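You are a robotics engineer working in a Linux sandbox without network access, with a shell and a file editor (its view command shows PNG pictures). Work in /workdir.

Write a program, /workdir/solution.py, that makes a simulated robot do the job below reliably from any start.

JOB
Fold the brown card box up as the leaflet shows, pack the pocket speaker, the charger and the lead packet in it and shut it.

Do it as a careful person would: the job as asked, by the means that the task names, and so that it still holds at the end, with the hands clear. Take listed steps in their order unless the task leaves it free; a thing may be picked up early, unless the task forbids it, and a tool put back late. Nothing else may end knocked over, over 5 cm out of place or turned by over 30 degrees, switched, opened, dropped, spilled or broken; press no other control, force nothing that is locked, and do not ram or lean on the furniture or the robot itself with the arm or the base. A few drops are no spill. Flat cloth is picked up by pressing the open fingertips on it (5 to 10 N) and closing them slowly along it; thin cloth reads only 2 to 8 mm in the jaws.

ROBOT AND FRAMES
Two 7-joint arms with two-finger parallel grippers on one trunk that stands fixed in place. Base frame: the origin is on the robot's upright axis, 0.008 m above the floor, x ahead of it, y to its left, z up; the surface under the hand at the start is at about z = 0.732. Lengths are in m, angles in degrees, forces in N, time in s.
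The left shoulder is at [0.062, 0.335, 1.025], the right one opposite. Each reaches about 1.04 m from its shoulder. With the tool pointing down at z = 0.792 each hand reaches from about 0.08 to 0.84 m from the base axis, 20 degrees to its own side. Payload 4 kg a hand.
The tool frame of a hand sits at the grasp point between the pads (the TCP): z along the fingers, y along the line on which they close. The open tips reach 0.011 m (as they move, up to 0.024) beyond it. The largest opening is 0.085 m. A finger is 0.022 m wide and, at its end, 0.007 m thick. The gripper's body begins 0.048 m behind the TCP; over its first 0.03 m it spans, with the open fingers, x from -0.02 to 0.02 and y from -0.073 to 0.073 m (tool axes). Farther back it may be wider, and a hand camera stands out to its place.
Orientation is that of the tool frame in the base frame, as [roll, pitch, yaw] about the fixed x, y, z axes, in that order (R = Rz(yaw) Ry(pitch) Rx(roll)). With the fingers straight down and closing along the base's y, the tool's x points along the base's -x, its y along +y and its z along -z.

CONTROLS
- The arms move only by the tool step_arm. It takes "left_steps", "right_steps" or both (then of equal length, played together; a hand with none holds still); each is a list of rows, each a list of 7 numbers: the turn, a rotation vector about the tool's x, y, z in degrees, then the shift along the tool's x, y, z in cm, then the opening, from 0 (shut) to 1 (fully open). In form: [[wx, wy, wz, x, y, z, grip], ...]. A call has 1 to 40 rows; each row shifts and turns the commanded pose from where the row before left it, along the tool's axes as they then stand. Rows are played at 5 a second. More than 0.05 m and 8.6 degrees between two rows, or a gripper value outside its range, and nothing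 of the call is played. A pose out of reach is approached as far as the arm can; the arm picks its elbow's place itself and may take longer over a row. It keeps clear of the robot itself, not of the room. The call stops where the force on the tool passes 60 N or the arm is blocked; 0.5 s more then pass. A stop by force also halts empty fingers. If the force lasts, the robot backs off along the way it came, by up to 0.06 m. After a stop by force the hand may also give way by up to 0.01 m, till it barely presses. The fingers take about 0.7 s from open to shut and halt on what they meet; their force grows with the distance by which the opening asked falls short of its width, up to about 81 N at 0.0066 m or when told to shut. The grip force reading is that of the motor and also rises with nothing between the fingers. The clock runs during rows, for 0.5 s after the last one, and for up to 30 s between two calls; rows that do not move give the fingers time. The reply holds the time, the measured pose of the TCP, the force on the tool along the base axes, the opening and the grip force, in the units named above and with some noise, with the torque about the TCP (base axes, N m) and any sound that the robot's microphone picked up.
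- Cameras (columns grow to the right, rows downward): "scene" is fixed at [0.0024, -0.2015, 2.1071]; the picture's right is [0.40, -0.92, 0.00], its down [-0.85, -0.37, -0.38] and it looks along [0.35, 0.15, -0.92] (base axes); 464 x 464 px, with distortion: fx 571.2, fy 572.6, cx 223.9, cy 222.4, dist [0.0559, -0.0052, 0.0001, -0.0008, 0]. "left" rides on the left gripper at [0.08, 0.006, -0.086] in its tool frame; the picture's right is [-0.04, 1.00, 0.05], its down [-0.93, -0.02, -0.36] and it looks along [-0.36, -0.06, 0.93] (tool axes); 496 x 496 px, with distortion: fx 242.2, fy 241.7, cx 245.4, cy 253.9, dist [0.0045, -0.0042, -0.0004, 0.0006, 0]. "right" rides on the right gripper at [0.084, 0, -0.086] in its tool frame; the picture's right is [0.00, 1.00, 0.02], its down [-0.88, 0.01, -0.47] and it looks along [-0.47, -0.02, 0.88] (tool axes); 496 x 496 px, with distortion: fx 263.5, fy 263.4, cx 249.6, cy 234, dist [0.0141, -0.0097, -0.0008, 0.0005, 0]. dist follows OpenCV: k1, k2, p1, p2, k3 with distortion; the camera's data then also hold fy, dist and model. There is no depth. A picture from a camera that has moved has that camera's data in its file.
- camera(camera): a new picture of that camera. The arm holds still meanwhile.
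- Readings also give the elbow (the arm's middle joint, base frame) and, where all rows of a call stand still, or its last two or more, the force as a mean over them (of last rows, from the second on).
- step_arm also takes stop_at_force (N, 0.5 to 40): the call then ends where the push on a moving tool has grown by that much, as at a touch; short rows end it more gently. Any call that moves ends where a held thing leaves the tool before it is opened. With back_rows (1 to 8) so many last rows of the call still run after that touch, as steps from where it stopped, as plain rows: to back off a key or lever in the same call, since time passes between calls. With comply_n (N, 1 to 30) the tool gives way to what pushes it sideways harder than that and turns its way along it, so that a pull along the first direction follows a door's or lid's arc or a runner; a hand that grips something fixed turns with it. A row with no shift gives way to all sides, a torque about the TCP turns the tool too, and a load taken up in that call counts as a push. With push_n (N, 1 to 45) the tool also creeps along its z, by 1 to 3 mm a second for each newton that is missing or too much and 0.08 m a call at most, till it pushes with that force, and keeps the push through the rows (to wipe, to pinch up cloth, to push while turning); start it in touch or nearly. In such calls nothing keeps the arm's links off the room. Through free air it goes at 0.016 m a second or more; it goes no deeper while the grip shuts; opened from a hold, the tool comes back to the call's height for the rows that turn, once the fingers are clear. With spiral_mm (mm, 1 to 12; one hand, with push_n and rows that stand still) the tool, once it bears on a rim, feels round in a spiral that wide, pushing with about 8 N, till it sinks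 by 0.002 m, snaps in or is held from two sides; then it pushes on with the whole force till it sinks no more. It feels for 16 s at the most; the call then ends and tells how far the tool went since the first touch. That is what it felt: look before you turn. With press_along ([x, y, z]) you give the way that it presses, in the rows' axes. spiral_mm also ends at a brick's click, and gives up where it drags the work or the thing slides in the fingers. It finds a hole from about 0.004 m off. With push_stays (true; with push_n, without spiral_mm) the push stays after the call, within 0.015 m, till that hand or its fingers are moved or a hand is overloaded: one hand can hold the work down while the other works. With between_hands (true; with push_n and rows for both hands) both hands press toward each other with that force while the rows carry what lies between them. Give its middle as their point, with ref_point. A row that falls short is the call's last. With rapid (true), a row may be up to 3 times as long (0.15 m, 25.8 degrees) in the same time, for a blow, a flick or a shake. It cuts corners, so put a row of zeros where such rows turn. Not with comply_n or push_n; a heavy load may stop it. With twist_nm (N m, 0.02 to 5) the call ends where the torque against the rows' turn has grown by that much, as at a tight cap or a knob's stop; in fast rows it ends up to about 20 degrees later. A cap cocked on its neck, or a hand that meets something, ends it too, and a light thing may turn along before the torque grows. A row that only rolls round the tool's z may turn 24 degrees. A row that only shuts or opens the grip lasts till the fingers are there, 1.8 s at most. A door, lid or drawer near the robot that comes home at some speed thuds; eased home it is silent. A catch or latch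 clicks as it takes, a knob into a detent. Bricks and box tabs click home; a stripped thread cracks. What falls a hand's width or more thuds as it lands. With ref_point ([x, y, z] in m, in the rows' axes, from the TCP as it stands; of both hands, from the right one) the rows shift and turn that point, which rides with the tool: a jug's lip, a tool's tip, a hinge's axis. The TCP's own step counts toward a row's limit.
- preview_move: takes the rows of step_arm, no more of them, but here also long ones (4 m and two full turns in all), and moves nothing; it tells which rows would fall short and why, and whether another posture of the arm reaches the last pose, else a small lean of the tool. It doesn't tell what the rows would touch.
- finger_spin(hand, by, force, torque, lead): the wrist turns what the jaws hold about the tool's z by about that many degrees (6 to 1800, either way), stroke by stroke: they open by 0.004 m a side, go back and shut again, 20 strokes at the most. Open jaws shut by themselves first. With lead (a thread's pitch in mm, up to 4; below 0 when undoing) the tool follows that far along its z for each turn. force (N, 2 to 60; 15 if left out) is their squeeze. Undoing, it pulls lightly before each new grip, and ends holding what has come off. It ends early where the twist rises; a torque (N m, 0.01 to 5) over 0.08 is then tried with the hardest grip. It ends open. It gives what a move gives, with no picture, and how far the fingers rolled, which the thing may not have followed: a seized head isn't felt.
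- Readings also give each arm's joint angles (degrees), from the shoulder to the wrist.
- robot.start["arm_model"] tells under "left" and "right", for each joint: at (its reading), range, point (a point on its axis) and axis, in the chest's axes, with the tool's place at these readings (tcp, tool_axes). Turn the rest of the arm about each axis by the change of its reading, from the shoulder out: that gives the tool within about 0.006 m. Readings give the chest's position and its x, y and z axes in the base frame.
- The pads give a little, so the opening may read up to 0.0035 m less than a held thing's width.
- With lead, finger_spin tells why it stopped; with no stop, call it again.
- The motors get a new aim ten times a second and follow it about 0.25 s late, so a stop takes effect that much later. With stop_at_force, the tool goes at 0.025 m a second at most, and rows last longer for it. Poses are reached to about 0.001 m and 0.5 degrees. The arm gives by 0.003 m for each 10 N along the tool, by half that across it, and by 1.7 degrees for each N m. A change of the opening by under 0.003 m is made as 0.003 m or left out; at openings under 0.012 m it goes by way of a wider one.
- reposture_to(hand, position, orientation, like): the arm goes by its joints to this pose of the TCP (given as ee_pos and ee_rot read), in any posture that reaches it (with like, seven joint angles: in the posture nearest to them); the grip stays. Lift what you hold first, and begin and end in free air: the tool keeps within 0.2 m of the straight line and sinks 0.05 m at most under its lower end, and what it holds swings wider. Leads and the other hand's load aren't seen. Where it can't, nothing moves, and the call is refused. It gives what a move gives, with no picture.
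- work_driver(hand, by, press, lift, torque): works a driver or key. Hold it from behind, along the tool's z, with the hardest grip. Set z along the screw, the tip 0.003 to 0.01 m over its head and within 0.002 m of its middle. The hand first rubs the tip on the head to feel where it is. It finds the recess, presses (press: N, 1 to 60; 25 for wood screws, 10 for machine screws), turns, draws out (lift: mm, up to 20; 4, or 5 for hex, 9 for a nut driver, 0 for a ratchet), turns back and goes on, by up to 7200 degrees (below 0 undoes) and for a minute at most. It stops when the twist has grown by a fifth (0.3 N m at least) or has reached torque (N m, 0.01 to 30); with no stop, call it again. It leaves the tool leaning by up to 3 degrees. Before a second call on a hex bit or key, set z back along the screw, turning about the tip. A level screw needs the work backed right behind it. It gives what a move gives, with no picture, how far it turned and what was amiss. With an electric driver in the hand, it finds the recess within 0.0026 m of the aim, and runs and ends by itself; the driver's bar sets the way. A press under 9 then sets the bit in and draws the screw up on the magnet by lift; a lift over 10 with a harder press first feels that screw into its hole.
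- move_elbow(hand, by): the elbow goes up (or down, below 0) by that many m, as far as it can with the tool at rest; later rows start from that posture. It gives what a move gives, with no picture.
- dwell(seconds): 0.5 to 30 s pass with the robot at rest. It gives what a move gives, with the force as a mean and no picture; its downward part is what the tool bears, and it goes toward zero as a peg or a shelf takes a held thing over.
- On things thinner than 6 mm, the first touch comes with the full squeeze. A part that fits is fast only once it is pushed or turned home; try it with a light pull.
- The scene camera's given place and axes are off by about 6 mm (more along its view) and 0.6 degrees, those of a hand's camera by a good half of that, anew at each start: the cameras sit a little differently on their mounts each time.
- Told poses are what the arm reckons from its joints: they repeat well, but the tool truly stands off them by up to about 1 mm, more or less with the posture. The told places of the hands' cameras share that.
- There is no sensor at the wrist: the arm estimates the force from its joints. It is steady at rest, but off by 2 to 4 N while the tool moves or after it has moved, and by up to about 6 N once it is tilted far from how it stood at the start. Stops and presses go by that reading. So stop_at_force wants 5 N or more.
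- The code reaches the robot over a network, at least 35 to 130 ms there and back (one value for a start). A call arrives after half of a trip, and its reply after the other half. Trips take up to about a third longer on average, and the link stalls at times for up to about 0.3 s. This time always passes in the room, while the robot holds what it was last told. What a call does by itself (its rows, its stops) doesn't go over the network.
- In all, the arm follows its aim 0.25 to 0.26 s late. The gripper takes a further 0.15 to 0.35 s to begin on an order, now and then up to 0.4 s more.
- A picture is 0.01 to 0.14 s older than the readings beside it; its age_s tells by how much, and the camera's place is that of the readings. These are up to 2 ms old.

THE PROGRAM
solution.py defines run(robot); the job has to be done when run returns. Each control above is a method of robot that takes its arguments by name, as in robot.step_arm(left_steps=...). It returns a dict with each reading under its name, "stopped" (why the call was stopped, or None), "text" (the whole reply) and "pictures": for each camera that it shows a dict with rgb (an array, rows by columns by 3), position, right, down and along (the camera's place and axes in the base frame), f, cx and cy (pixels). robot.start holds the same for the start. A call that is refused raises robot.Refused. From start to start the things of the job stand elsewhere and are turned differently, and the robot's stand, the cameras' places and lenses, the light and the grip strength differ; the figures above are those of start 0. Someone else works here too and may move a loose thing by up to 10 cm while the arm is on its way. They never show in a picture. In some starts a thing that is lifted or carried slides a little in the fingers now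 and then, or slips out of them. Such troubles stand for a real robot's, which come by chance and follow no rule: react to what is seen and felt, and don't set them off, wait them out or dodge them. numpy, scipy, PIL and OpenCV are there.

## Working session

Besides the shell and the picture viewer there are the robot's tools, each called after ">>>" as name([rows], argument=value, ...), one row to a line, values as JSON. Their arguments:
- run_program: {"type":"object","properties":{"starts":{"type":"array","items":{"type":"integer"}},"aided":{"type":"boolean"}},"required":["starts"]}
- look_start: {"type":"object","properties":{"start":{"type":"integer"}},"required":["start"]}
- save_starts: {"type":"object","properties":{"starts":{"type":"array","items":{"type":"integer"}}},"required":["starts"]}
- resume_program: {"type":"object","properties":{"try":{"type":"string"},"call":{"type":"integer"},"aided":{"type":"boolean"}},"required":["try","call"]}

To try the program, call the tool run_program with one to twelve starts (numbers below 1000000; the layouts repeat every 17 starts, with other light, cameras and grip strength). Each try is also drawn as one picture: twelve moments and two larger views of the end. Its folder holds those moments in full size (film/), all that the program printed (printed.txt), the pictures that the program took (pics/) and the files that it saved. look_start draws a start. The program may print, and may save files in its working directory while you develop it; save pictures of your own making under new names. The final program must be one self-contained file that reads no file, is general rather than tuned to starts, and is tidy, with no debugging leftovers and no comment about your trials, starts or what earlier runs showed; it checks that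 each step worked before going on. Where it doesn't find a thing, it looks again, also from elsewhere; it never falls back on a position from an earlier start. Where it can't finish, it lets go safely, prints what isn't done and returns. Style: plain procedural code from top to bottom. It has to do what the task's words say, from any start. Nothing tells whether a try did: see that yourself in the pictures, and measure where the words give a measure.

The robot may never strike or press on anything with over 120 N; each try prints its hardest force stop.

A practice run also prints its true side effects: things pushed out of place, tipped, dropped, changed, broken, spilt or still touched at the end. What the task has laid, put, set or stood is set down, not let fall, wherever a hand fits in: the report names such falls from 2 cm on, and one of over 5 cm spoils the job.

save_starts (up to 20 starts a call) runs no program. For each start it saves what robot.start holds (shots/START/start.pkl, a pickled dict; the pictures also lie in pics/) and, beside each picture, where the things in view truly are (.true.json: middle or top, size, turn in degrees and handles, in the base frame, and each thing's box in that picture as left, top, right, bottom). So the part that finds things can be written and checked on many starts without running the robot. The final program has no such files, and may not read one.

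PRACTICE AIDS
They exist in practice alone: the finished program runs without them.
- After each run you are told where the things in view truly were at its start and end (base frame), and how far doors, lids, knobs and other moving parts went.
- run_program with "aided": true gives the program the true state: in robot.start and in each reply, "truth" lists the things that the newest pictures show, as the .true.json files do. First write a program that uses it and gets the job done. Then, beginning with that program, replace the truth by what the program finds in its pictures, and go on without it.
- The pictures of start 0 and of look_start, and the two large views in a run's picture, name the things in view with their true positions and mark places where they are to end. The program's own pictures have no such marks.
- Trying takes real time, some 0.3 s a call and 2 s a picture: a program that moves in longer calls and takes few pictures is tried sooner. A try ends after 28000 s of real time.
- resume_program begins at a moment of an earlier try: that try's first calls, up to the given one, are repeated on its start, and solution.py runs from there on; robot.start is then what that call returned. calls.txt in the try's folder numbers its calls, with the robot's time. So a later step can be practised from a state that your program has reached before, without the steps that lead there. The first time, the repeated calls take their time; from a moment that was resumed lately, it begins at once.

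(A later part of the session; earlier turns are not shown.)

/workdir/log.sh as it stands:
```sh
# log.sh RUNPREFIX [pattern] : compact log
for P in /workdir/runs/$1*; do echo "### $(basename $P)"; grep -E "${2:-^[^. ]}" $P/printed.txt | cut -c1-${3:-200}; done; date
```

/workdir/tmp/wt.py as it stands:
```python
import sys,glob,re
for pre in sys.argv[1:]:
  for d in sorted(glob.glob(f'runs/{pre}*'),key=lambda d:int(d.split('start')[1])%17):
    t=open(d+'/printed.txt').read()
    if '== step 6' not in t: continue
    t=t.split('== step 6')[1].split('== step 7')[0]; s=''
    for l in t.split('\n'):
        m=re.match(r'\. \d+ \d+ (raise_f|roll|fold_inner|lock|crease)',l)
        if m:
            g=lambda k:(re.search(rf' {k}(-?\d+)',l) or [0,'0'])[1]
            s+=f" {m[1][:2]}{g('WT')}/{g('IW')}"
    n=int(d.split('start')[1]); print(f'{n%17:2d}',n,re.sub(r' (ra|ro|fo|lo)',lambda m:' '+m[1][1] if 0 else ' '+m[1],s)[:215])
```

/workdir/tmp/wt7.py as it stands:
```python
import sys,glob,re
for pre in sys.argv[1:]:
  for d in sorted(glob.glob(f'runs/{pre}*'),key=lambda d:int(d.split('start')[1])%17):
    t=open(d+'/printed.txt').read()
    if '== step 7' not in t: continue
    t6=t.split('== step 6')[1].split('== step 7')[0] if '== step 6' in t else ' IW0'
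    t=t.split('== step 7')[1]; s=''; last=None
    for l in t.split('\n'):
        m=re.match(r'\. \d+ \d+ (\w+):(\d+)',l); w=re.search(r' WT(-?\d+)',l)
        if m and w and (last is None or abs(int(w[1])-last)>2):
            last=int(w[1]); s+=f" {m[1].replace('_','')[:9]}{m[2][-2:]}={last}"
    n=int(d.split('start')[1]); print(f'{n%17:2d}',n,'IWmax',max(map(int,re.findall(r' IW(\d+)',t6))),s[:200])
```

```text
truly, at the start (base frame, m): brown card box middle [0.401, 0.016, 0.75], turned -92.0 degrees; pocket speaker middle [0.557, 0.189, 0.759], turned 122.0 degrees; brown card box inside top [0.403, 0.016, 0.751], turned -92.0 degrees; charger middle [0.687, 0.013, 0.759], turned 120.0 degrees; lead packet middle [0.315, -0.213, 0.758], turned -29.0 degrees; brown card box right back ear middle [0.476, -0.095, 0.75], turned to 0.0 degrees (shut 90.0, open 0.0); brown card box right lid wing middle [0.553, -0.087, 0.75], turned to 0.0 degrees (shut 90.0, open 0.0); brown card box right side middle [0.397, -0.093, 0.75], turned to 0.0 degrees (shut 90.0, open 0.0); brown card box lid middle [0.554, 0.011, 0.75], turned to -0.0 degrees (shut 90.0, open 0.0); brown card box back wall middle [0.48, 0.014, 0.75], turned to -0.0 degrees (shut 90.0, open 0.0); brown card box left back ear middle [0.483, 0.123, 0.75], turned to 0.0 degrees (shut 90.0, open 0.0); brown card box lid flap middle [0.624, 0.009, 0.75], turned to 0.0 degrees (shut 90.0, open 0.0); brown card box left lid wing middle [0.56, 0.109, 0.75], turned to 0.0 degrees (shut 90.0, open 0.0); brown card box left side middle [0.405, 0.126, 0.75], turned to 0.0 degrees (shut 90.0, open 0.0); brown card box right front ear middle [0.315, -0.09, 0.75], turned to -0.0 degrees (shut 90.0, open 0.0); brown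 card box left front ear middle [0.323, 0.128, 0.75], turned to -0.0 degrees (shut 90.0, open 0.0)
truly, at the end (base frame, m): brown card box middle [0.464, 0.059, 0.75], turned -85.0 degrees; brown card box inside top [0.466, 0.059, 0.751], turned -85.0 degrees; brown card box right lid wing middle [0.476, -0.021, 0.777], turned to 95.8 degrees (shut 90.0, open 0.0); brown card box left lid wing middle [0.462, 0.141, 0.777], turned to 91.5 degrees (shut 90.0, open 0.0); brown card box right side middle [0.471, -0.027, 0.773], turned to 89.7 degrees (shut 90.0, open 0.0); brown card box left side middle [0.457, 0.145, 0.773], turned to 89.6 degrees (shut 90.0, open 0.0); brown card box lid middle [0.471, 0.06, 0.793], turned to 94.7 degrees (shut 90.0, open 0.0); brown card box back wall middle [0.521, 0.064, 0.773], turned to 87.3 degrees (shut 90.0, open 0.0); brown card box wall top middle [0.411, 0.055, 0.795], turned to 93.1 degrees (shut 90.0, open 0.0); brown card box lid flap middle [0.419, 0.055, 0.773], turned to 84.8 degrees (shut 90.0, open 0.0); brown card box inner wall middle [0.414, 0.055, 0.772], turned to 86.0 degrees (shut 90.0, open 0.0); brown card box front wall middle [0.407, 0.054, 0.773], turned to 89.4 degrees (shut 90.0, open 0.0)
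truly, parts that move: brown card box right back ear turns from 90 (shut) to 0 (open) degrees: 0 at the start, -2.6 to 151.4 on the way, 89.4 at the end; brown card box right lid wing turns from 90 (shut) to 0 (open) degrees: 0 at the start, 0 to 165 on the way, 95.8 at the end; brown card box right side turns from 90 (shut) to 0 (open) degrees: 0 at the start, 0 to 135.7 on the way, 89.7 at the end; brown card box lid turns from 90 (shut) to 0 (open) degrees: -0 at the start, -0.3 to 94.7 on the way, 94.7 at the end; brown card box back wall turns from 90 (shut) to 0 (open) degrees: -0 at the start, -0.4 to 90.4 on the way, 87.3 at the end; brown card box left back ear turns from 90 (shut) to 0 (open) degrees: 0 at the start, -4.3 to 152.8 on the way, 89.4 at the end; brown card box lid flap turns from 90 (shut) to 0 (open) degrees: 0 at the start, -1.7 to 117.9 on the way, 84.8 at the end; brown card box left lid wing turns from 90 (shut) to 0 (open) degrees: 0 at the start, 0 to 155.7 on the way, 91.5 at the end

start 183: the program ran to its end; ended at 745 s after 393 calls; force stops 0; side effects: none; picture: runs/096_start183/film.png
truly, at the start (base frame, m): brown card box middle [0.452, 0.083, 0.735], turned -120.0 degrees; pocket speaker middle [0.598, 0.235, 0.744], turned 71.0 degrees; brown card box inside top [0.453, 0.082, 0.737], turned -120.0 degrees; charger middle [0.517, 0.339, 0.744], turned 125.0 degrees; lead packet middle [0.518, -0.254, 0.743], turned 162.0 degrees; brown card box right back ear middle [0.465, -0.051, 0.735], turned to 0.0 degrees (shut 90.0, open 0.0); brown card box right side middle [0.397, -0.012, 0.735], turned to 0.0 degrees (shut 90.0, open 0.0); brown card box right lid wing middle [0.537, -0.08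, 0.735], turned to 0.0 degrees (shut 90.0, open 0.0); brown card box back wall middle [0.52, 0.043, 0.735], turned to -0.0 degrees (shut 90.0, open 0.0); brown card box lid middle [0.584, 0.006, 0.735], turned to -0.0 degrees (shut 90.0, open 0.0); brown card box right front ear middle [0.326, 0.029, 0.735], turned to -0.0 degrees (shut 90.0, open 0.0); brown card box lid flap middle [0.644, -0.029, 0.735], turned to 0.0 degrees (shut 90.0, open 0.0); brown card box front wall middle [0.383, 0.122, 0.735], turned to -0.0 degrees (shut 90.0, open 0.0); brown card box wall top middle [0.361, 0.135, 0.735], turned to -0.0 degrees (shut 90.0, open 0.0); brown card box left back ear middle [0.574, 0.137, 0.735], turned to 0.0 degrees (shut 90.0, open 0.0); brown card box left lid wing middle [0.636, 0.089, 0.735], turned to 0.0 degrees (shut 90.0, open 0.0)
truly, at the end (base frame, m): brown card box left lid wing middle [0.456, 0.262, 0.764], turned to 90.7 degrees (shut 90.0, open 0.0); brown card box right lid wing middle [0.452, 0.1, 0.764], turned to 97.2 degrees (shut 90.0, open 0.0); brown card box left side middle [0.452, 0.267, 0.758], turned to 89.5 degrees (shut 90.0, open 0.0); brown card box right side middle [0.448, 0.093, 0.758], turned to 89.7 degrees (shut 90.0, open 0.0); brown card box lid middle [0.457, 0.18, 0.78], turned to 92.5 degrees (shut 90.0, open 0.0); brown card box wall top middle [0.396, 0.181, 0.78], turned to 93.4 degrees (shut 90.0, open 0.0); brown card box back wall middle [0.507, 0.179, 0.758], turned to 87.2 degrees (shut 90.0, open 0.0); brown card box lid flap middle [0.404, 0.181, 0.763], turned to 86.9 degrees (shut 90.0, open 0.0); brown card box inner wall middle [0.4, 0.181, 0.758], turned to 85.7 degrees (shut 90.0, open 0.0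); brown card box front wall middle [0.393, 0.181, 0.758], turned to 89.4 degrees (shut 90.0, open 0.0)
truly, parts that move: brown card box right back ear turns from 90 (shut) to 0 (open) degrees: 0 at the start, -1.1 to 153 on the way, 89.4 at the end; brown card box right side turns from 90 (shut) to 0 (open) degrees: 0 at the start, 0 to 134.8 on the way, 89.7 at the end; brown card box right lid wing turns from 90 (shut) to 0 (open) degrees: 0 at the start, 0 to 166.6 on the way, 97.2 at the end; brown card box back wall turns from 90 (shut) to 0 (open) degrees: -0 at the start, -0.3 to 90.5 on the way, 87.2 at the end; brown card box lid turns from 90 (shut) to 0 (open) degrees: -0 at the start, -0 to 92.8 on the way, 92.5 at the end; brown card box right front ear turns from 90 (shut) to 0 (open) degrees: -0 at the start, -1.2 to 154.5 on the way, 89.6 at the end; brown card box lid flap turns from 90 (shut) to 0 (open) degrees: 0 at the start, -1.4 to 117.9 on the way, 86.9 at the end; brown card box front wall turns from 90 (shut) to 0 (open) degrees: -0 at the start, -0 to 91 on the way, 89.4 at the end

start 184: the program ran to its end; ended at 722 s after 387 calls; force stops 0; side effects: none; picture: runs/096_start184/film.png
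truly, at the start (base frame, m): brown card box middle [0.548, -0.146, 0.742], turned -83.0 degrees; pocket speaker middle [0.374, 0.043, 0.75], turned 81.0 degrees; brown card box inside top [0.55, -0.145, 0.743], turned -83.0 degrees; charger middle [0.539, 0.088, 0.75], turned 34.0 degrees; lead packet middle [0.424, -0.332, 0.749], turned 0.0 degrees; brown card box left side middle [0.535, -0.037, 0.742], turned to 0.0 degrees (shut 90.0, open 0.0); brown card box left back ear middle [0.613, -0.028, 0.742], turned to 0.0 degrees (shut 90.0, open 0.0); brown card box left front ear middle [0.454, -0.047, 0.742], turned to -0.0 degrees (shut 90.0, open 0.0); brown card box right front ear middle [0.479, -0.263, 0.742], turned to -0.0 degrees (shut 90.0, open 0.0); brown card box left lid wing middle [0.691, -0.03, 0.742], turned to 0.0 degrees (shut 90.0, open 0.0); brown card box right side middle [0.561, -0.254, 0.742], turned to 0.0 degrees (shut 90.0, open 0.0); brown card box wall top middle [0.443, -0.158, 0.742], turned to -0.0 degrees (shut 90.0, open 0.0); brown card box front wall middle [0.469, -0.155, 0.742], turned to -0.0 degrees (shut 90.0, open 0.0); brown card box inner wall middle [0.418, -0.161, 0.742], turned to 0.0 degrees (shut 90.0, open 0.0); brown card box right back ear middle [0.639, -0.245, 0.742], turned to 0.0 degrees (shut 90.0, open 0.0); brown card box back wall middle [0.627, -0.136, 0.742], turned to -0.0 degrees (shut 90.0, open 0.0)
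truly, at the end (base frame, m): brown card box inside top [0.47, -0.009, 0.743], turned -87.0 degrees; brown card box right lid wing middle [0.477, -0.09, 0.772], turned to 92.5 degrees (shut 90.0, open 0.0); brown card box left lid wing middle [0.468, 0.072, 0.772], turned to 92.9 degrees (shut 90.0, open 0.0); brown card box right side middle [0.473, -0.096, 0.764], turned to 89.6 degrees (shut 90.0, open 0.0); brown card box left side middle [0.464, 0.077, 0.764], turned to 89.2 degrees (shut 90.0, open 0.0); brown card box lid middle [0.476, -0.009, 0.788], turned to 91.1 degrees (shut 90.0, open 0.0); brown card box wall top middle [0.415, -0.012, 0.787], turned to 90.7 degrees (shut 90.0, open 0.0); brown card box back wall middle [0.526, -0.006, 0.764], turned to 87.0 degrees (shut 90.0, open 0.0); brown card box lid flap middle [0.423, -0.012, 0.772], turned to 88.1 degrees (shut 90.0, open 0.0); brown card box inner wall middle [0.419, -0.012, 0.764], turned to 88.4 degrees (shut 90.0, open 0.0); brown card box front wall middle [0.412, -0.012, 0.764], turned to 89.3 degrees (shut 90.0, open 0.0)
truly, parts that move: brown card box left side turns from 90 (shut) to 0 (open) degrees: 0 at the start, 0 to 135.5 on the way, 89.2 at the end; brown card box left back ear turns from 90 (shut) to 0 (open) degrees: 0 at the start, -2.2 to 152.1 on the way, 89.3 at the end; brown card box left front ear turns from 90 (shut) to 0 (open) degrees: -0 at the start, -2.2 to 154 on the way, 89.6 at the end; brown card box right front ear turns from 90 (shut) to 0 (open) degrees: -0 at the start, -2.8 to 153.8 on the way, 89.6 at the end; brown card box left lid wing turns from 90 (shut) to 0 (open) degrees: 0 at the start, 0 to 158.6 on the way, 92.9 at the end; brown card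 box right side turns from 90 (shut) to 0 (open) degrees: 0 at the start, 0 to 135.8 on the way, 89.6 at the end; brown card box wall top turns from 90 (shut) to 0 (open) degrees: -0 at the start, -0 to 93.5 on the way, 90.7 at the end; brown card box front wall turns from 90 (shut) to 0 (open) degrees: -0 at the start, -0 to 91 on the way, 89.3 at the end

start 185: the program ran to its end; ended at 857 s after 448 calls; force stops 0; side effects: none; picture: runs/096_start185/film.png
truly, at the start (base frame, m): brown card box middle [0.506, -0.006, 0.75], turned -76.0 degrees; pocket speaker middle [0.539, -0.192, 0.759], turned 73.0 degrees; brown card box inside top [0.507, -0.005, 0.752], turned -76.0 degrees; charger middle [0.648, 0.201, 0.759], turned 144.0 degrees; lead packet middle [0.37, 0.175, 0.758], turned -130.0 degrees; brown card box right front ear middle [0.454, -0.132, 0.75], turned to -0.0 degrees (shut 90.0, open 0.0); brown card box left back ear middle [0.555, 0.119, 0.75], turned to 0.0 degrees (shut 90.0, open 0.0); brown card box left lid wing middle [0.632, 0.128, 0.75], turned to 0.0 degrees (shut 90.0, open 0.0); brown card box right side middle [0.533, -0.112, 0.75], turned to 0.0 degrees (shut 90.0, open 0.0); brown card box wall top middle [0.404, -0.032, 0.75], turned to -0.0 degrees (shut 90.0, open 0.0); brown card box front wall middle [0.429, -0.026, 0.75], turned to -0.0 degrees (shut 90.0, open 0.0); brown card box inner wall middle [0.379, -0.038, 0.75], turned to 0.0 degrees (shut 90.0, open 0.0); brown card box left side middle [0.479, 0.1, 0.75], turned to 0.0 degrees (shut 90.0, open 0.0); brown card box right back ear middle [0.609, -0.092, 0.75], turned to 0.0 degrees (shut 90.0, open 0.0); brown card box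 back wall middle [0.583, 0.014, 0.75], turned to -0.0 degrees (shut 90.0, open 0.0); brown card box left front ear middle [0.4, 0.079, 0.75], turned to -0.0 degrees (shut 90.0, open 0.0)
truly, at the end (base frame, m): brown card box right lid wing middle [0.471, 0.035, 0.778], turned to 96.9 degrees (shut 90.0, open 0.0); brown card box left lid wing middle [0.469, 0.197, 0.778], turned to 92.2 degrees (shut 90.0, open 0.0); brown card box right side middle [0.466, 0.029, 0.773], turned to 89.6 degrees (shut 90.0, open 0.0); brown card box left side middle [0.464, 0.202, 0.773], turned to 89.5 degrees (shut 90.0, open 0.0); brown card box lid middle [0.472, 0.115, 0.794], turned to 94.5 degrees (shut 90.0, open 0.0); brown card box back wall middle [0.522, 0.116, 0.773], turned to 87.3 degrees (shut 90.0, open 0.0); brown card box wall top middle [0.411, 0.115, 0.796], turned to 90.3 degrees (shut 90.0, open 0.0); brown card box lid flap middle [0.42, 0.115, 0.774], turned to 85.1 degrees (shut 90.0, open 0.0); brown card box inner wall middle [0.415, 0.115, 0.773], turned to 88.8 degrees (shut 90.0, open 0.0); brown card box front wall middle [0.408, 0.115, 0.773], turned to 89.3 degrees (shut 90.0, open 0.0); leaflet middle [0.729, -0.354, 0.882], turned -91.0 degrees
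truly, parts that move: brown card box right front ear turns from 90 (shut) to 0 (open) degrees: -0 at the start, -1.3 to 152.4 on the way, 89.6 at the end; brown card box left back ear turns from 90 (shut) to 0 (open) degrees: 0 at the start, -3.6 to 153.3 on the way, 89.4 at the end; brown card box left lid wing turns from 90 (shut) to 0 (open) degrees: 0 at the start, -0.1 to 157.3 on the way, 92.2 at the end; brown card box right side turns from 90 (shut) to 0 (open) degrees: 0 at the start, 0 to 134.9 on the way, 89.6 at the end; brown card box wall top turns from 90 (shut) to 0 (open) degrees: -0 at the start, -0 to 93.5 on the way, 90.3 at the end; brown card box front wall turns from 90 (shut) to 0 (open) degrees: -0 at the start, -0 to 91.1 on the way, 89.3 at the end; brown card box inner wall turns from 90 (shut) to 0 (open) degrees: 0 at the start, -4.1 to 119.3 on the way, 88.8 at the end; brown card box left side turns from 90 (shut) to 0 (open) degrees: 0 at the start, 0 to 136.2 on the way, 89.5 at the end

start 186: the program ran to its end; ended at 731 s after 400 calls; force stops 0; side effects: none; picture: runs/096_start186/film.png
truly, at the start (base frame, m): brown card box middle [0.505, 0.029, 0.738], turned -89.0 degrees; pocket speaker middle [0.451, 0.19, 0.747], turned -172.0 degrees; brown card box inside top [0.507, 0.029, 0.74], turned -89.0 degrees; charger middle [0.567, 0.191, 0.747], turned 15.0 degrees; lead packet middle [0.544, -0.208, 0.745], turned -114.0 degrees; brown card box left side middle [0.504, 0.139, 0.738], turned to 0.0 degrees (shut 90.0, open 0.0); brown card box left front ear middle [0.422, 0.138, 0.738], turned to -0.0 degrees (shut 90.0, open 0.0); brown card box right front ear middle [0.424, -0.08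, 0.738], turned to -0.0 degrees (shut 90.0, open 0.0); brown card box left back ear middle [0.583, 0.139, 0.738], turned to 0.0 degrees (shut 90.0, open 0.0); brown card box right side middle [0.506, -0.08, 0.738], turned to 0.0 degrees (shut 90.0, open 0.0); brown card box right back ear middle [0.585, -0.079, 0.738], turned to 0.0 degrees (shut 90.0, open 0.0); brown card box front wall middle [0.426, 0.029, 0.738], turned to -0.0 degrees (shut 90.0, open 0.0); brown card box wall top middle [0.4, 0.028, 0.738], turned to -0.0 degrees (shut 90.0, open 0.0); brown card box left lid wing middle [0.66, 0.129, 0.738], turned to 0.0 degrees (shut 90.0, open 0.0); brown card box inner wall middle [0.374, 0.028, 0.738], turned to 0.0 degrees (shut 90.0, open 0.0); brown card box back wall middle [0.584, 0.03, 0.738], turned to -0.0 degrees (shut 90.0, open 0.0)
truly, at the end (base frame, m): brown card box middle [0.478, 0.091, 0.738], turned -97.0 degrees; brown card box inside top [0.48, 0.091, 0.74], turned -97.0 degrees; brown card box left lid wing middle [0.493, 0.172, 0.768], turned to 90.4 degrees (shut 90.0, open 0.0); brown card box right lid wing middle [0.472, 0.011, 0.768], turned to 94.6 degrees (shut 90.0, open 0.0); brown card box left side middle [0.489, 0.177, 0.761], turned to 89.3 degrees (shut 90.0, open 0.0); brown card box right side middle [0.467, 0.005, 0.761], turned to 89.4 degrees (shut 90.0, open 0.0); brown card box lid middle [0.485, 0.09, 0.784], turned to 91.7 degrees (shut 90.0, open 0.0); brown card box wall top middle [0.425, 0.098, 0.783], turned to 90.1 degrees (shut 90.0, open 0.0); brown card box back wall middle [0.535, 0.084, 0.761], turned to 87.1 degrees (shut 90.0, open 0.0); brown card box lid flap middle [0.433, 0.097, 0.767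], turned to 87.6 degrees (shut 90.0, open 0.0); brown card box inner wall middle [0.429, 0.098, 0.761], turned to 89.0 degrees (shut 90.0, open 0.0); brown card box front wall middle [0.422, 0.099, 0.761], turned to 89.3 degrees (shut 90.0, open 0.0); leaflet middle [0.786, -0.307, 0.869], turned -82.0 degrees
truly, parts that move: brown card box left side turns from 90 (shut) to 0 (open) degrees: 0 at the start, 0 to 135.4 on the way, 89.3 at the end; brown card box left front ear turns from 90 (shut) to 0 (open) degrees: -0 at the start, -2.2 to 154.6 on the way, 89.6 at the end; brown card box right front ear turns from 90 (shut) to 0 (open) degrees: -0 at the start, -4.2 to 152 on the way, 89.6 at the end; brown card box left back ear turns from 90 (shut) to 0 (open) degrees: 0 at the start, -2.2 to 150.3 on the way, 89.3 at the end; brown card box right side turns from 90 (shut) to 0 (open) degrees: 0 at the start, 0 to 136.5 on the way, 89.4 at the end; brown card box right back ear turns from 90 (shut) to 0 (open) degrees: 0 at the start, -4.2 to 151.1 on the way, 89.3 at the end; brown card box front wall turns from 90 (shut) to 0 (open) degrees: -0 at the start, -0 to 91.4 on the way, 89.3 at the end; brown card box wall top turns from 90 (shut) to 0 (open) degrees: -0 at the start, -1.1 to 92 on the way, 90.1 at the end

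start 187: the program ran to its end; ended at 701 s after 369 calls; force stops 0; side effects: none; picture: runs/096_start187/film.png
truly, at the start (base frame, m): brown card box middle [0.373, 0.158, 0.734], turned -114.0 degrees; pocket speaker middle [0.613, 0.419, 0.742], turned 80.0 degrees; brown card box inside top [0.375, 0.158, 0.735], turned -114.0 degrees; charger middle [0.446, 0.357, 0.743], turned 79.0 degrees; lead packet middle [0.393, -0.126, 0.741], turned 163.0 degrees; brown card box right back ear middle [0.401, 0.027, 0.734], turned to 0.0 degrees (shut 90.0, open 0.0); brown card box right side middle [0.329, 0.058, 0.734], turned to 0.0 degrees (shut 90.0, open 0.0); brown card box right lid wing middle [0.476, 0.006, 0.734], turned to 0.0 degrees (shut 90.0, open 0.0); brown card box back wall middle [0.446, 0.126, 0.734], turned to -0.0 degrees (shut 90.0, open 0.0); brown card box right front ear middle [0.254, 0.091, 0.734], turned to -0.0 degrees (shut 90.0, open 0.0); brown card box lid middle [0.514, 0.097, 0.734], turned to -0.0 degrees (shut 90.0, open 0.0); brown card box front wall middle [0.3, 0.19, 0.734], turned to -0.0 degrees (shut 90.0, open 0.0); brown card box left side middle [0.417, 0.258, 0.734], turned to 0.0 degrees (shut 90.0, open 0.0); brown card box left front ear middle [0.342, 0.291, 0.734], turned to -0.0 degrees (shut 90.0, open 0.0); brown card box wall top middle [0.277, 0.2, 0.734], turned to -0.0 degrees (shut 90.0, open 0.0); brown card box left back ear middle [0.489, 0.227, 0.734], turned to 0.0 degrees (shut 90.0, open 0.0)
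truly, at the end (base frame, m): brown card box left lid wing middle [0.441, 0.34, 0.762], turned to 91.4 degrees (shut 90.0, open 0.0); brown card box left side middle [0.437, 0.346, 0.756], turned to 90.8 degrees (shut 90.0, open 0.0); brown card box right lid wing middle [0.417, 0.18, 0.762], turned to 94.6 degrees (shut 90.0, open 0.0); brown card box right back ear middle [0.468, 0.192, 0.756], turned to 89.4 degrees (shut 90.0, open 0.0); brown card box right side middle [0.411, 0.175, 0.756], turned to 89.7 degrees (shut 90.0, open 0.0); brown card box lid middle [0.431, 0.259, 0.778], turned to 93.4 degrees (shut 90.0, open 0.0); brown card box wall top middle [0.371, 0.268, 0.779], turned to 90.9 degrees (shut 90.0, open 0.0); brown card box back wall middle [0.481, 0.252, 0.756], turned to 87.2 degrees (shut 90.0, open 0.0); brown card box lid flap middle [0.38, 0.267, 0.759], turned to 86.1 degrees (shut 90.0, open 0.0); brown card box inner wall middle [0.375, 0.268, 0.756], turned to 88.2 degrees (shut 90.0, open 0.0); brown card box front wall middle [0.368, 0.269, 0.756], turned to 89.3 degrees (shut 90.0, open 0.0); leaflet middle [0.657, -0.23, 0.865], turned -84.0 degrees
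truly, parts that move: brown card box right back ear turns from 90 (shut) to 0 (open) degrees: 0 at the start, -1.6 to 151.8 on the way, 89.4 at the end; brown card box right side turns from 90 (shut) to 0 (open) degrees: 0 at the start, 0 to 135.1 on the way, 89.7 at the end; brown card box right lid wing turns from 90 (shut) to 0 (open) degrees: 0 at the start, 0 to 162 on the way, 94.6 at the end; brown card box back wall turns from 90 (shut) to 0 (open) degrees: -0 at the start, -0.3 to 90.5 on the way, 87.2 at the end; brown card box right front ear turns from 90 (shut) to 0 (open) degrees: -0 at the start, -1.6 to 153.3 on the way, 89.6 at the end; brown card box lid turns from 90 (shut) to 0 (open) degrees: -0 at the start, -0.2 to 93.8 on the way, 93.4 at the end; brown card box front wall turns from 90 (shut) to 0 (open) degrees: -0 at the start, -0 to 90.9 on the way, 89.3 at the end; brown card box left side turns from 90 (shut) to 0 (open) degrees: 0 at the start, 0 to 136.3 on the way, 90.8 at the end

start 190: the program ran to its end; ended at 805 s after 421 calls; force stops 0; side effects: none; picture: runs/096_start190/film.png
truly, at the start (base frame, m): brown card box middle [0.368, 0.115, 0.743], turned -79.0 degrees; pocket speaker middle [0.352, 0.42, 0.752], turned 169.0 degrees; brown card box inside top [0.37, 0.115, 0.745], turned -79.0 degrees; charger middle [0.384, -0.169, 0.751], turned 139.0 degrees; lead packet middle [0.541, 0.297, 0.751], turned -149.0 degrees; brown card box right side middle [0.389, 0.008, 0.743], turned to 0.0 degrees (shut 90.0, open 0.0); brown card box right front ear middle [0.309, -0.008, 0.743], turned to -0.0 degrees (shut 90.0, open 0.0); brown card box right back ear middle [0.466, 0.023,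 0.743], turned to 0.0 degrees (shut 90.0, open 0.0); brown card box front wall middle [0.29, 0.099, 0.743], turned to -0.0 degrees (shut 90.0, open 0.0); brown card box wall top middle [0.265, 0.094, 0.743], turned to -0.0 degrees (shut 90.0, open 0.0); brown card box back wall middle [0.446, 0.13, 0.743], turned to -0.0 degrees (shut 90.0, open 0.0); brown card box left lid wing middle [0.502, 0.241, 0.743], turned to 0.0 degrees (shut 90.0, open 0.0); brown card box inner wall middle [0.24, 0.09, 0.743], turned to 0.0 degrees (shut 90.0, open 0.0); brown card box left back ear middle [0.424, 0.237, 0.743], turned to 0.0 degrees (shut 90.0, open 0.0); brown card box right lid wing middle [0.54, 0.049, 0.743], turned to 0.0 degrees (shut 90.0, open 0.0); brown card box lid middle [0.518, 0.144, 0.743], turned to -0.0 degrees (shut 90.0, open 0.0)
truly, at the end (base frame, m): brown card box right lid wing middle [0.431, 0.144, 0.774], turned to 95.9 degrees (shut 90.0, open 0.0); brown card box left lid wing middle [0.42, 0.305, 0.774], turned to 91.8 degrees (shut 90.0, open 0.0); brown card box right side middle [0.427, 0.137, 0.766], turned to 89.4 degrees (shut 90.0, open 0.0); brown card box left side middle [0.415, 0.31, 0.766], turned to 89.2 degrees (shut 90.0, open 0.0); brown card box lid middle [0.428, 0.224, 0.79], turned to 91.0 degrees (shut 90.0, open 0.0); brown card box wall top middle [0.368, 0.22, 0.788], turned to 91.0 degrees (shut 90.0, open 0.0); brown card box back wall middle [0.479, 0.228, 0.766], turned to 87.0 degrees (shut 90.0, open 0.0); brown card box lid flap middle [0.376, 0.221, 0.774], turned to 88.2 degrees (shut 90.0, open 0.0); brown card box inner wall middle [0.372, 0.221, 0.766], turned to 88.1 degrees (shut 90.0, open 0.0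); brown card box front wall middle [0.364, 0.22, 0.766], turned to 89.3 degrees (shut 90.0, open 0.0)
truly, parts that move: brown card box right side turns from 90 (shut) to 0 (open) degrees: 0 at the start, 0 to 134.5 on the way, 89.4 at the end; brown card box right front ear turns from 90 (shut) to 0 (open) degrees: -0 at the start, -0.6 to 153 on the way, 89.6 at the end; brown card box right back ear turns from 90 (shut) to 0 (open) degrees: 0 at the start, -0.6 to 151.9 on the way, 89.3 at the end; brown card box front wall turns from 90 (shut) to 0 (open) degrees: -0 at the start, -0 to 90.8 on the way, 89.3 at the end; brown card box wall top turns from 90 (shut) to 0 (open) degrees: -0 at the start, -0.4 to 97.3 on the way, 91 at the end; brown card box back wall turns from 90 (shut) to 0 (open) degrees: -0 at the start, -0.3 to 90.5 on the way, 87 at the end; brown card box left lid wing turns from 90 (shut) to 0 (open) degrees: 0 at the start, -0.3 to 156 on the way, 91.8 at the end; brown card box inner wall turns from 90 (shut) to 0 (open) degrees: 0 at the start, -3.3 to 108 on the way, 88.1 at the end

start 194: the program ran to its end; ended at 854 s after 460 calls; force stops 0; side effects: pocket speaker was let fall 4 cm into its place; picture: runs/096_start194/film.png
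truly, at the start (base frame, m): brown card box middle [0.416, 0.137, 0.734], turned 104.0 degrees; pocket speaker middle [0.462, -0.221, 0.743], turned 131.0 degrees; brown card box inside top [0.414, 0.136, 0.735], turned 104.0 degrees; charger middle [0.247, 0.335, 0.742], turned -124.0 degrees; lead packet middle [0.462, 0.435, 0.741], turned 6.0 degrees; leaflet middle [0.658, -0.208, 0.865], turned -88.0 degrees; wash basket middle [0.667, -0.64, 0.772], turned -85.0 degrees; brown card box right front ear middle [0.469, 0.262, 0.734], turned to -0.0 degrees (shut 90.0, open 0.0); brown card box left side middle [0.442, 0.031, 0.734], turned to -0.0 degrees (shut 90.0, open 0.0); brown card box left back ear middle [0.365, 0.012, 0.734], turned to 0.0 degrees (shut 90.0, open 0.0)
truly, at the end (base frame, m): brown card box middle [0.423, 0.232, 0.734], turned -104.0 degrees; pocket speaker middle [0.424, 0.217, 0.746], turned 129.0 degrees; brown card box inside top [0.425, 0.232, 0.735], turned -104.0 degrees; charger middle [0.319, 0.466, 0.742], turned -124.0 degrees; lead packet middle [0.461, 0.484, 0.741], turned 6.0 degrees; brown card box left lid wing middle [0.575, 0.279, 0.795], turned to 89.7 degrees (shut 90.0, open 0.0); brown card box lid flap middle [0.601, 0.187, 0.823], turned to 68.1 degrees (shut 90.0, open 0.0); leaflet middle [0.658, -0.208, 0.865], turned -88.0 degrees; brown card box lid middle [0.56, 0.198, 0.78], turned to 0.6 degrees (shut 90.0, open 0.0); brown card box left back ear middle [0.489, 0.279, 0.756], turned to 90.2 degrees (shut 90.0, open 0.0); brown card box left side middle [0.444, 0.316, 0.756], turned to 89.7 degrees (shut 90.0, open 0.0); brown card box wall top middle [0.371, 0.246, 0.779], turned to 90.5 degrees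 (shut 90.0, open 0.0); brown card box right lid wing middle [0.535, 0.122, 0.795], turned to 96.9 degrees (shut 90.0, open 0.0); brown card box left front ear middle [0.385, 0.302, 0.756], turned to 89.6 degrees (shut 90.0, open 0.0); brown card box back wall middle [0.497, 0.214, 0.744], turned to 28.4 degrees (shut 90.0, open 0.0); brown card box inner wall middle [0.375, 0.245, 0.756], turned to 88.6 degrees (shut 90.0, open 0.0)
truly, parts that move: brown card box right front ear turns from 90 (shut) to 0 (open) degrees: -0 at the start, -2.1 to 153.6 on the way, 89.6 at the end; brown card box left side turns from 90 (shut) to 0 (open) degrees: -0 at the start, -0 to 135.6 on the way, 89.7 at the end; brown card box left back ear turns from 90 (shut) to 0 (open) degrees: 0 at the start, -2.5 to 153.4 on the way, 90.2 at the end; brown card box right side turns from 90 (shut) to 0 (open) degrees: 0 at the start, 0 to 135.4 on the way, 89.7 at the end; brown card box right back ear turns from 90 (shut) to 0 (open) degrees: 0 at the start, -2.1 to 152.8 on the way, 89.6 at the end; brown card box front wall turns from 90 (shut) to 0 (open) degrees: -0 at the start, -0 to 90.8 on the way, 89.4 at the end; brown card box wall top turns from 90 (shut) to 0 (open) degrees: -0 at the start, -0 to 97.8 on the way, 90.5 at the end; brown card box inner wall turns from 90 (shut) to 0 (open) degrees: -0 at the start, -11.2 to 108.8 on the way, 88.6 at the end

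start 195: the program ran to its end; ended at 743 s after 398 calls; force stops 0; side effects: none; picture: runs/096_start195/film.png
truly, at the start (base frame, m): brown card box middle [0.632, 0.032, 0.747], turned -98.0 degrees; pocket speaker middle [0.669, -0.266, 0.757], turned 41.0 degrees; brown card box inside top [0.634, 0.032, 0.749], turned -98.0 degrees; charger middle [0.601, 0.291, 0.755], turned -102.0 degrees; lead packet middle [0.738, 0.21, 0.754], turned -112.0 degrees; brown card box right front ear middle [0.537, -0.065, 0.747], turned to -0.0 degrees (shut 90.0, open 0.0); brown card box right side middle [0.618, -0.076, 0.747], turned to 0.0 degrees (shut 90.0, open 0.0); brown card box left front ear middle [0.565, 0.151, 0.747], turned to -0.0 degrees (shut 90.0, open 0.0); brown card box left side middle [0.646, 0.141, 0.747], turned to 0.0 degrees (shut 90.0, open 0.0); brown card box right back ear middle [0.696, -0.086, 0.747], turned to 0.0 degrees (shut 90.0, open 0.0); brown card box front wall middle [0.553, 0.043, 0.747], turned to -0.0 degrees (shut 90.0, open 0.0); brown card box wall top middle [0.528, 0.046, 0.747], turned to -0.0 degrees (shut 90.0, open 0.0); brown card box inner wall middle [0.503, 0.049, 0.747], turned to 0.0 degrees (shut 90.0, open 0.0); brown card box left back ear middle [0.724, 0.13, 0.747], turned to 0.0 degrees (shut 90.0, open 0.0); brown card box back wall middle [0.711, 0.022, 0.747], turned to -0.0 degrees (shut 90.0, open 0.0); brown card box right lid wing middle [0.774, -0.085, 0.747], turned to 0.0 degrees (shut 90.0, open 0.0)
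truly, at the end (base frame, m): brown card box right lid wing middle [0.573, 0.0, 0.776], turned to 92.3 degrees (shut 90.0, open 0.0); brown card box left lid wing middle [0.556, 0.162, 0.776], turned to 92.7 degrees (shut 90.0, open 0.0); brown card box right side middle [0.569, -0.006, 0.77], turned to 89.6 degrees (shut 90.0, open 0.0); brown card box left back ear middle [0.606, 0.147, 0.77], turned to 89.3 degrees (shut 90.0, open 0.0); brown card box left side middle [0.55, 0.167, 0.77], turned to 89.4 degrees (shut 90.0, open 0.0); brown card box lid middle [0.567, 0.081, 0.792], turned to 92.6 degrees (shut 90.0, open 0.0); brown card box wall top middle [0.506, 0.075, 0.792], turned to 91.9 degrees (shut 90.0, open 0.0); brown card box back wall middle [0.617, 0.086, 0.77], turned to 87.2 degrees (shut 90.0, open 0.0); brown card box lid flap middle [0.514, 0.076, 0.775], turned to 86.8 degrees (shut 90.0, open 0.0); brown card box inner wall middle [0.51, 0.075, 0.77], turned to 87.2 degrees (shut 90.0, open 0.0); brown card box front wall middle [0.503, 0.074, 0.77], turned to 89.3 degrees (shut 90.0, open 0.0)
truly, parts that move: brown card box right front ear turns from 90 (shut) to 0 (open) degrees: -0 at the start, -2.6 to 151 on the way, 89.6 at the end; brown card box right side turns from 90 (shut) to 0 (open) degrees: 0 at the start, 0 to 135.7 on the way, 89.6 at the end; brown card box left front ear turns from 90 (shut) to 0 (open) degrees: -0 at the start, -1.8 to 154.8 on the way, 89.6 at the end; brown card box left side turns from 90 (shut) to 0 (open) degrees: 0 at the start, 0 to 135.2 on the way, 89.4 at the end; brown card box right back ear turns from 90 (shut) to 0 (open) degrees: 0 at the start, -2.6 to 150.1 on the way, 88.3 at the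 end; brown card box front wall turns from 90 (shut) to 0 (open) degrees: -0 at the start, -0.1 to 90.8 on the way, 89.3 at the end; brown card box wall top turns from 90 (shut) to 0 (open) degrees: -0 at the start, -1 to 98.1 on the way, 91.9 at the end; brown card box inner wall turns from 90 (shut) to 0 (open) degrees: 0 at the start, -8 to 109.3 on the way, 87.2 at the end
```

```bash
cd /workdir && ./log.sh 096 '^(>>|[a-z]|St|Tr|The)' 130 | grep -v 'click, click\|^>>.*held thing left'; python3 tmp/wt.py 096 | cut -c1-190; python3 tmp/wt7.py 096
```

```text
### 096_start175
The box is folded, packed and shut.
### 096_start179
The box is folded, packed and shut.
### 096_start180
The box is folded, packed and shut.
### 096_start182
The box is folded, packed and shut.
### 096_start183
The box is folded, packed and shut.
### 096_start184
The box is folded, packed and shut.
### 096_start185
The box is folded, packed and shut.
### 096_start186
The box is folded, packed and shut.
### 096_start187
The box is folded, packed and shut.
### 096_start190
The box is folded, packed and shut.
### 096_start194
the arm stopped: stopped in row 25 (right hand): the held thing left the tool; the commanded pose is now the measured one; trying 
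the pocket speaker is not to be found; trying again
the pocket speaker is not to be found; trying again
the pocket speaker is not to be found; trying again
the pocket speaker is not to be found; trying again
Stopped, as the pocket speaker is not to be found. Not done: packing the pocket speaker, packing the charger, packing the lead pac
### 096_start195
The box is folded, packed and shut.
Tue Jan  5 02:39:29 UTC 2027
 0 187  lo0/0 lo0/0 ra0/0 ra23/30 ra8/13 ra32/43 ra34/52 ra8/-4 cr16/12 cr17/12 cr6/-6 cr67/18 cr4/-2 cr19/7 ro19/7 ro61/31 ro71/31 fo79/28 fo98/56 fo72/108 lo72/108 lo72/108 lo80/100 lo86/9
 3 190  lo0/0 lo0/0 ra0/0 ra20/33 ra6/15 ra24/50 ra24/60 ra4/-2 cr10/16 cr11/16 cr3/-3 cr79/8 cr0/1 cr18/10 ro18/10 ro61/34 ro68/39 fo72/39 fo97/57 fo72/108 lo72/108 lo72/108 lo74/106 lo87/9
 5 175  lo0/0 lo0/0 ra0/0 ra18/36 ra5/17 ra19/61 ra14/77 ra3/-2 cr7/22 cr7/21 cr2/-2 cr74/5 cr-1/2 cr15/14 ro15/14 ro54/46 ro54/55 fo51/68 fo68/89 fo60/119 lo61/119 lo61/119 lo67/113 lo71/10
 7 194  lo0/0 lo0/0 ra0/0 ra27/26 ra10/10 ra45/30 ra58/28 ra13/-10 cr29/1 cr30/2 cr10/-11 cr86/3 cr0/0 cr21/0 ro21/0 ro70/21 ro85/14 fo92/13 fo98/57 fo71/109 lo71/109 lo72/109 lo72/108 lo87/
 8 195  lo0/0 lo0/0 ra0/0 ra25/32 ra10/14 ra33/38 ra41/45 ra9/-4 cr20/10 cr20/10 cr8/-8 cr70/18 cr7/-6 cr22/3 ro22/3 ro66/27 ro76/24 fo85/22 fo98/54 fo71/109 lo71/109 lo71/109 lo80/100 lo83/
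 9 179  lo0/0 lo0/0 ra0/0 ra18/36 ra5/17 ra20/58 ra17/73 ra3/-1 cr8/21 cr8/20 cr2/-3 cr80/5 cr-2/2 cr15/12 ro15/12 ro56/40 ro58/50 fo58/57 fo95/60 fo71/110 lo71/109 lo71/109 lo74/107 lo87/93
10 180  lo0/0 lo0/0 ra0/0 ra21/43 ra7/21 ra22/52 ra21/66 ra4/-2 cr9/18 cr9/17 cr2/-2 cr74/5 cr-1/2 cr16/12 ro16/12 ro58/38 ro61/45 fo63/50 fo96/59 fo71/109 lo71/109 lo71/109 lo71/109 lo85/95
12 182  lo0/0 lo0/0 ra0/0 ra20/33 ra6/15 ra23/53 ra22/60 ra4/-2 cr10/16 cr10/16 cr4/-4 cr56/30 cr6/-4 cr18/8 ro18/8 ro57/39 ro62/41 fo71/39 fo98/57 fo73/107 lo74/107 lo74/107 lo74/106 lo86/9
13 183  lo0/0 lo0/0 ra0/0 ra22/33 ra8/15 ra27/49 ra24/64 ra5/-4 cr11/15 cr12/15 cr3/-4 cr81/4 cr-2/2 cr17/10 ro17/10 ro60/34 ro66/41 fo69/42 fo97/57 fo73/107 lo73/107 lo73/107 lo74/107 lo89/
14 184  lo0/0 lo0/0 ra0/0 ra20/31 ra7/13 ra25/53 ra21/70 ra5/1 cr10/22 cr10/22 cr2/-3 cr62/24 cr2/0 cr15/13 ro15/13 ro54/45 ro55/53 fo56/55 fo93/64 fo72/109 lo72/109 lo72/109 lo72/108 lo84/9
15 185  lo0/0 lo0/0 ra0/0 ra0/0 ra0/0 ra18/56 ra16/75 ra4/-2 cr8/22 cr9/22 cr3/-4 cr59/29 cr3/-2 cr15/13 ro15/13 ro48/52 ro46/62 fo46/68 fo61/96 fo60/119 lo60/119 lo60/119 lo73/107 lo81/99 l
16 186  lo0/0 lo0/0 ra0/0 ra15/42 ra3/21 ra16/62 ra13/76 ra1/0 cr5/24 cr5/23 cr1/-1 cr71/11 cr-1/2 cr14/15 ro14/15 ro54/48 ro53/56 fo52/63 fo69/87 fo60/120 lo60/120 lo60/120 lo60/119 lo70/10
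 0 187 IWmax 108  lookatbox51=94 leavefron18=90
 3 190 IWmax 108  lookatbox51=92 leavefron18=88 beardown18=91
 5 175 IWmax 119  lookatbox51=92 takefront14=89 foldflap04=84 seatinner32=90 beardown18=94
 7 194 IWmax 109  lookatbox51=94 leavefron18=90
 8 195 IWmax 109  lookatbox51=93 leavefron18=90
 9 179 IWmax 110  lookatbox51=93 leavefron18=89
10 180 IWmax 109  lookatbox51=94 takefront14=91 leavefron18=88 beardown18=91
12 182 IWmax 107  lookatbox51=94 leavefron18=91
13 183 IWmax 107  lookatbox51=94 leavefron18=90 beardown18=93
14 184 IWmax 109  lookatbox51=94 raiseback44=91
15 185 IWmax 119  lookatbox51=92 leavefron18=88 beardown18=91
16 186 IWmax 120  lookatbox51=91 raiseback44=88 beardown18=91
```

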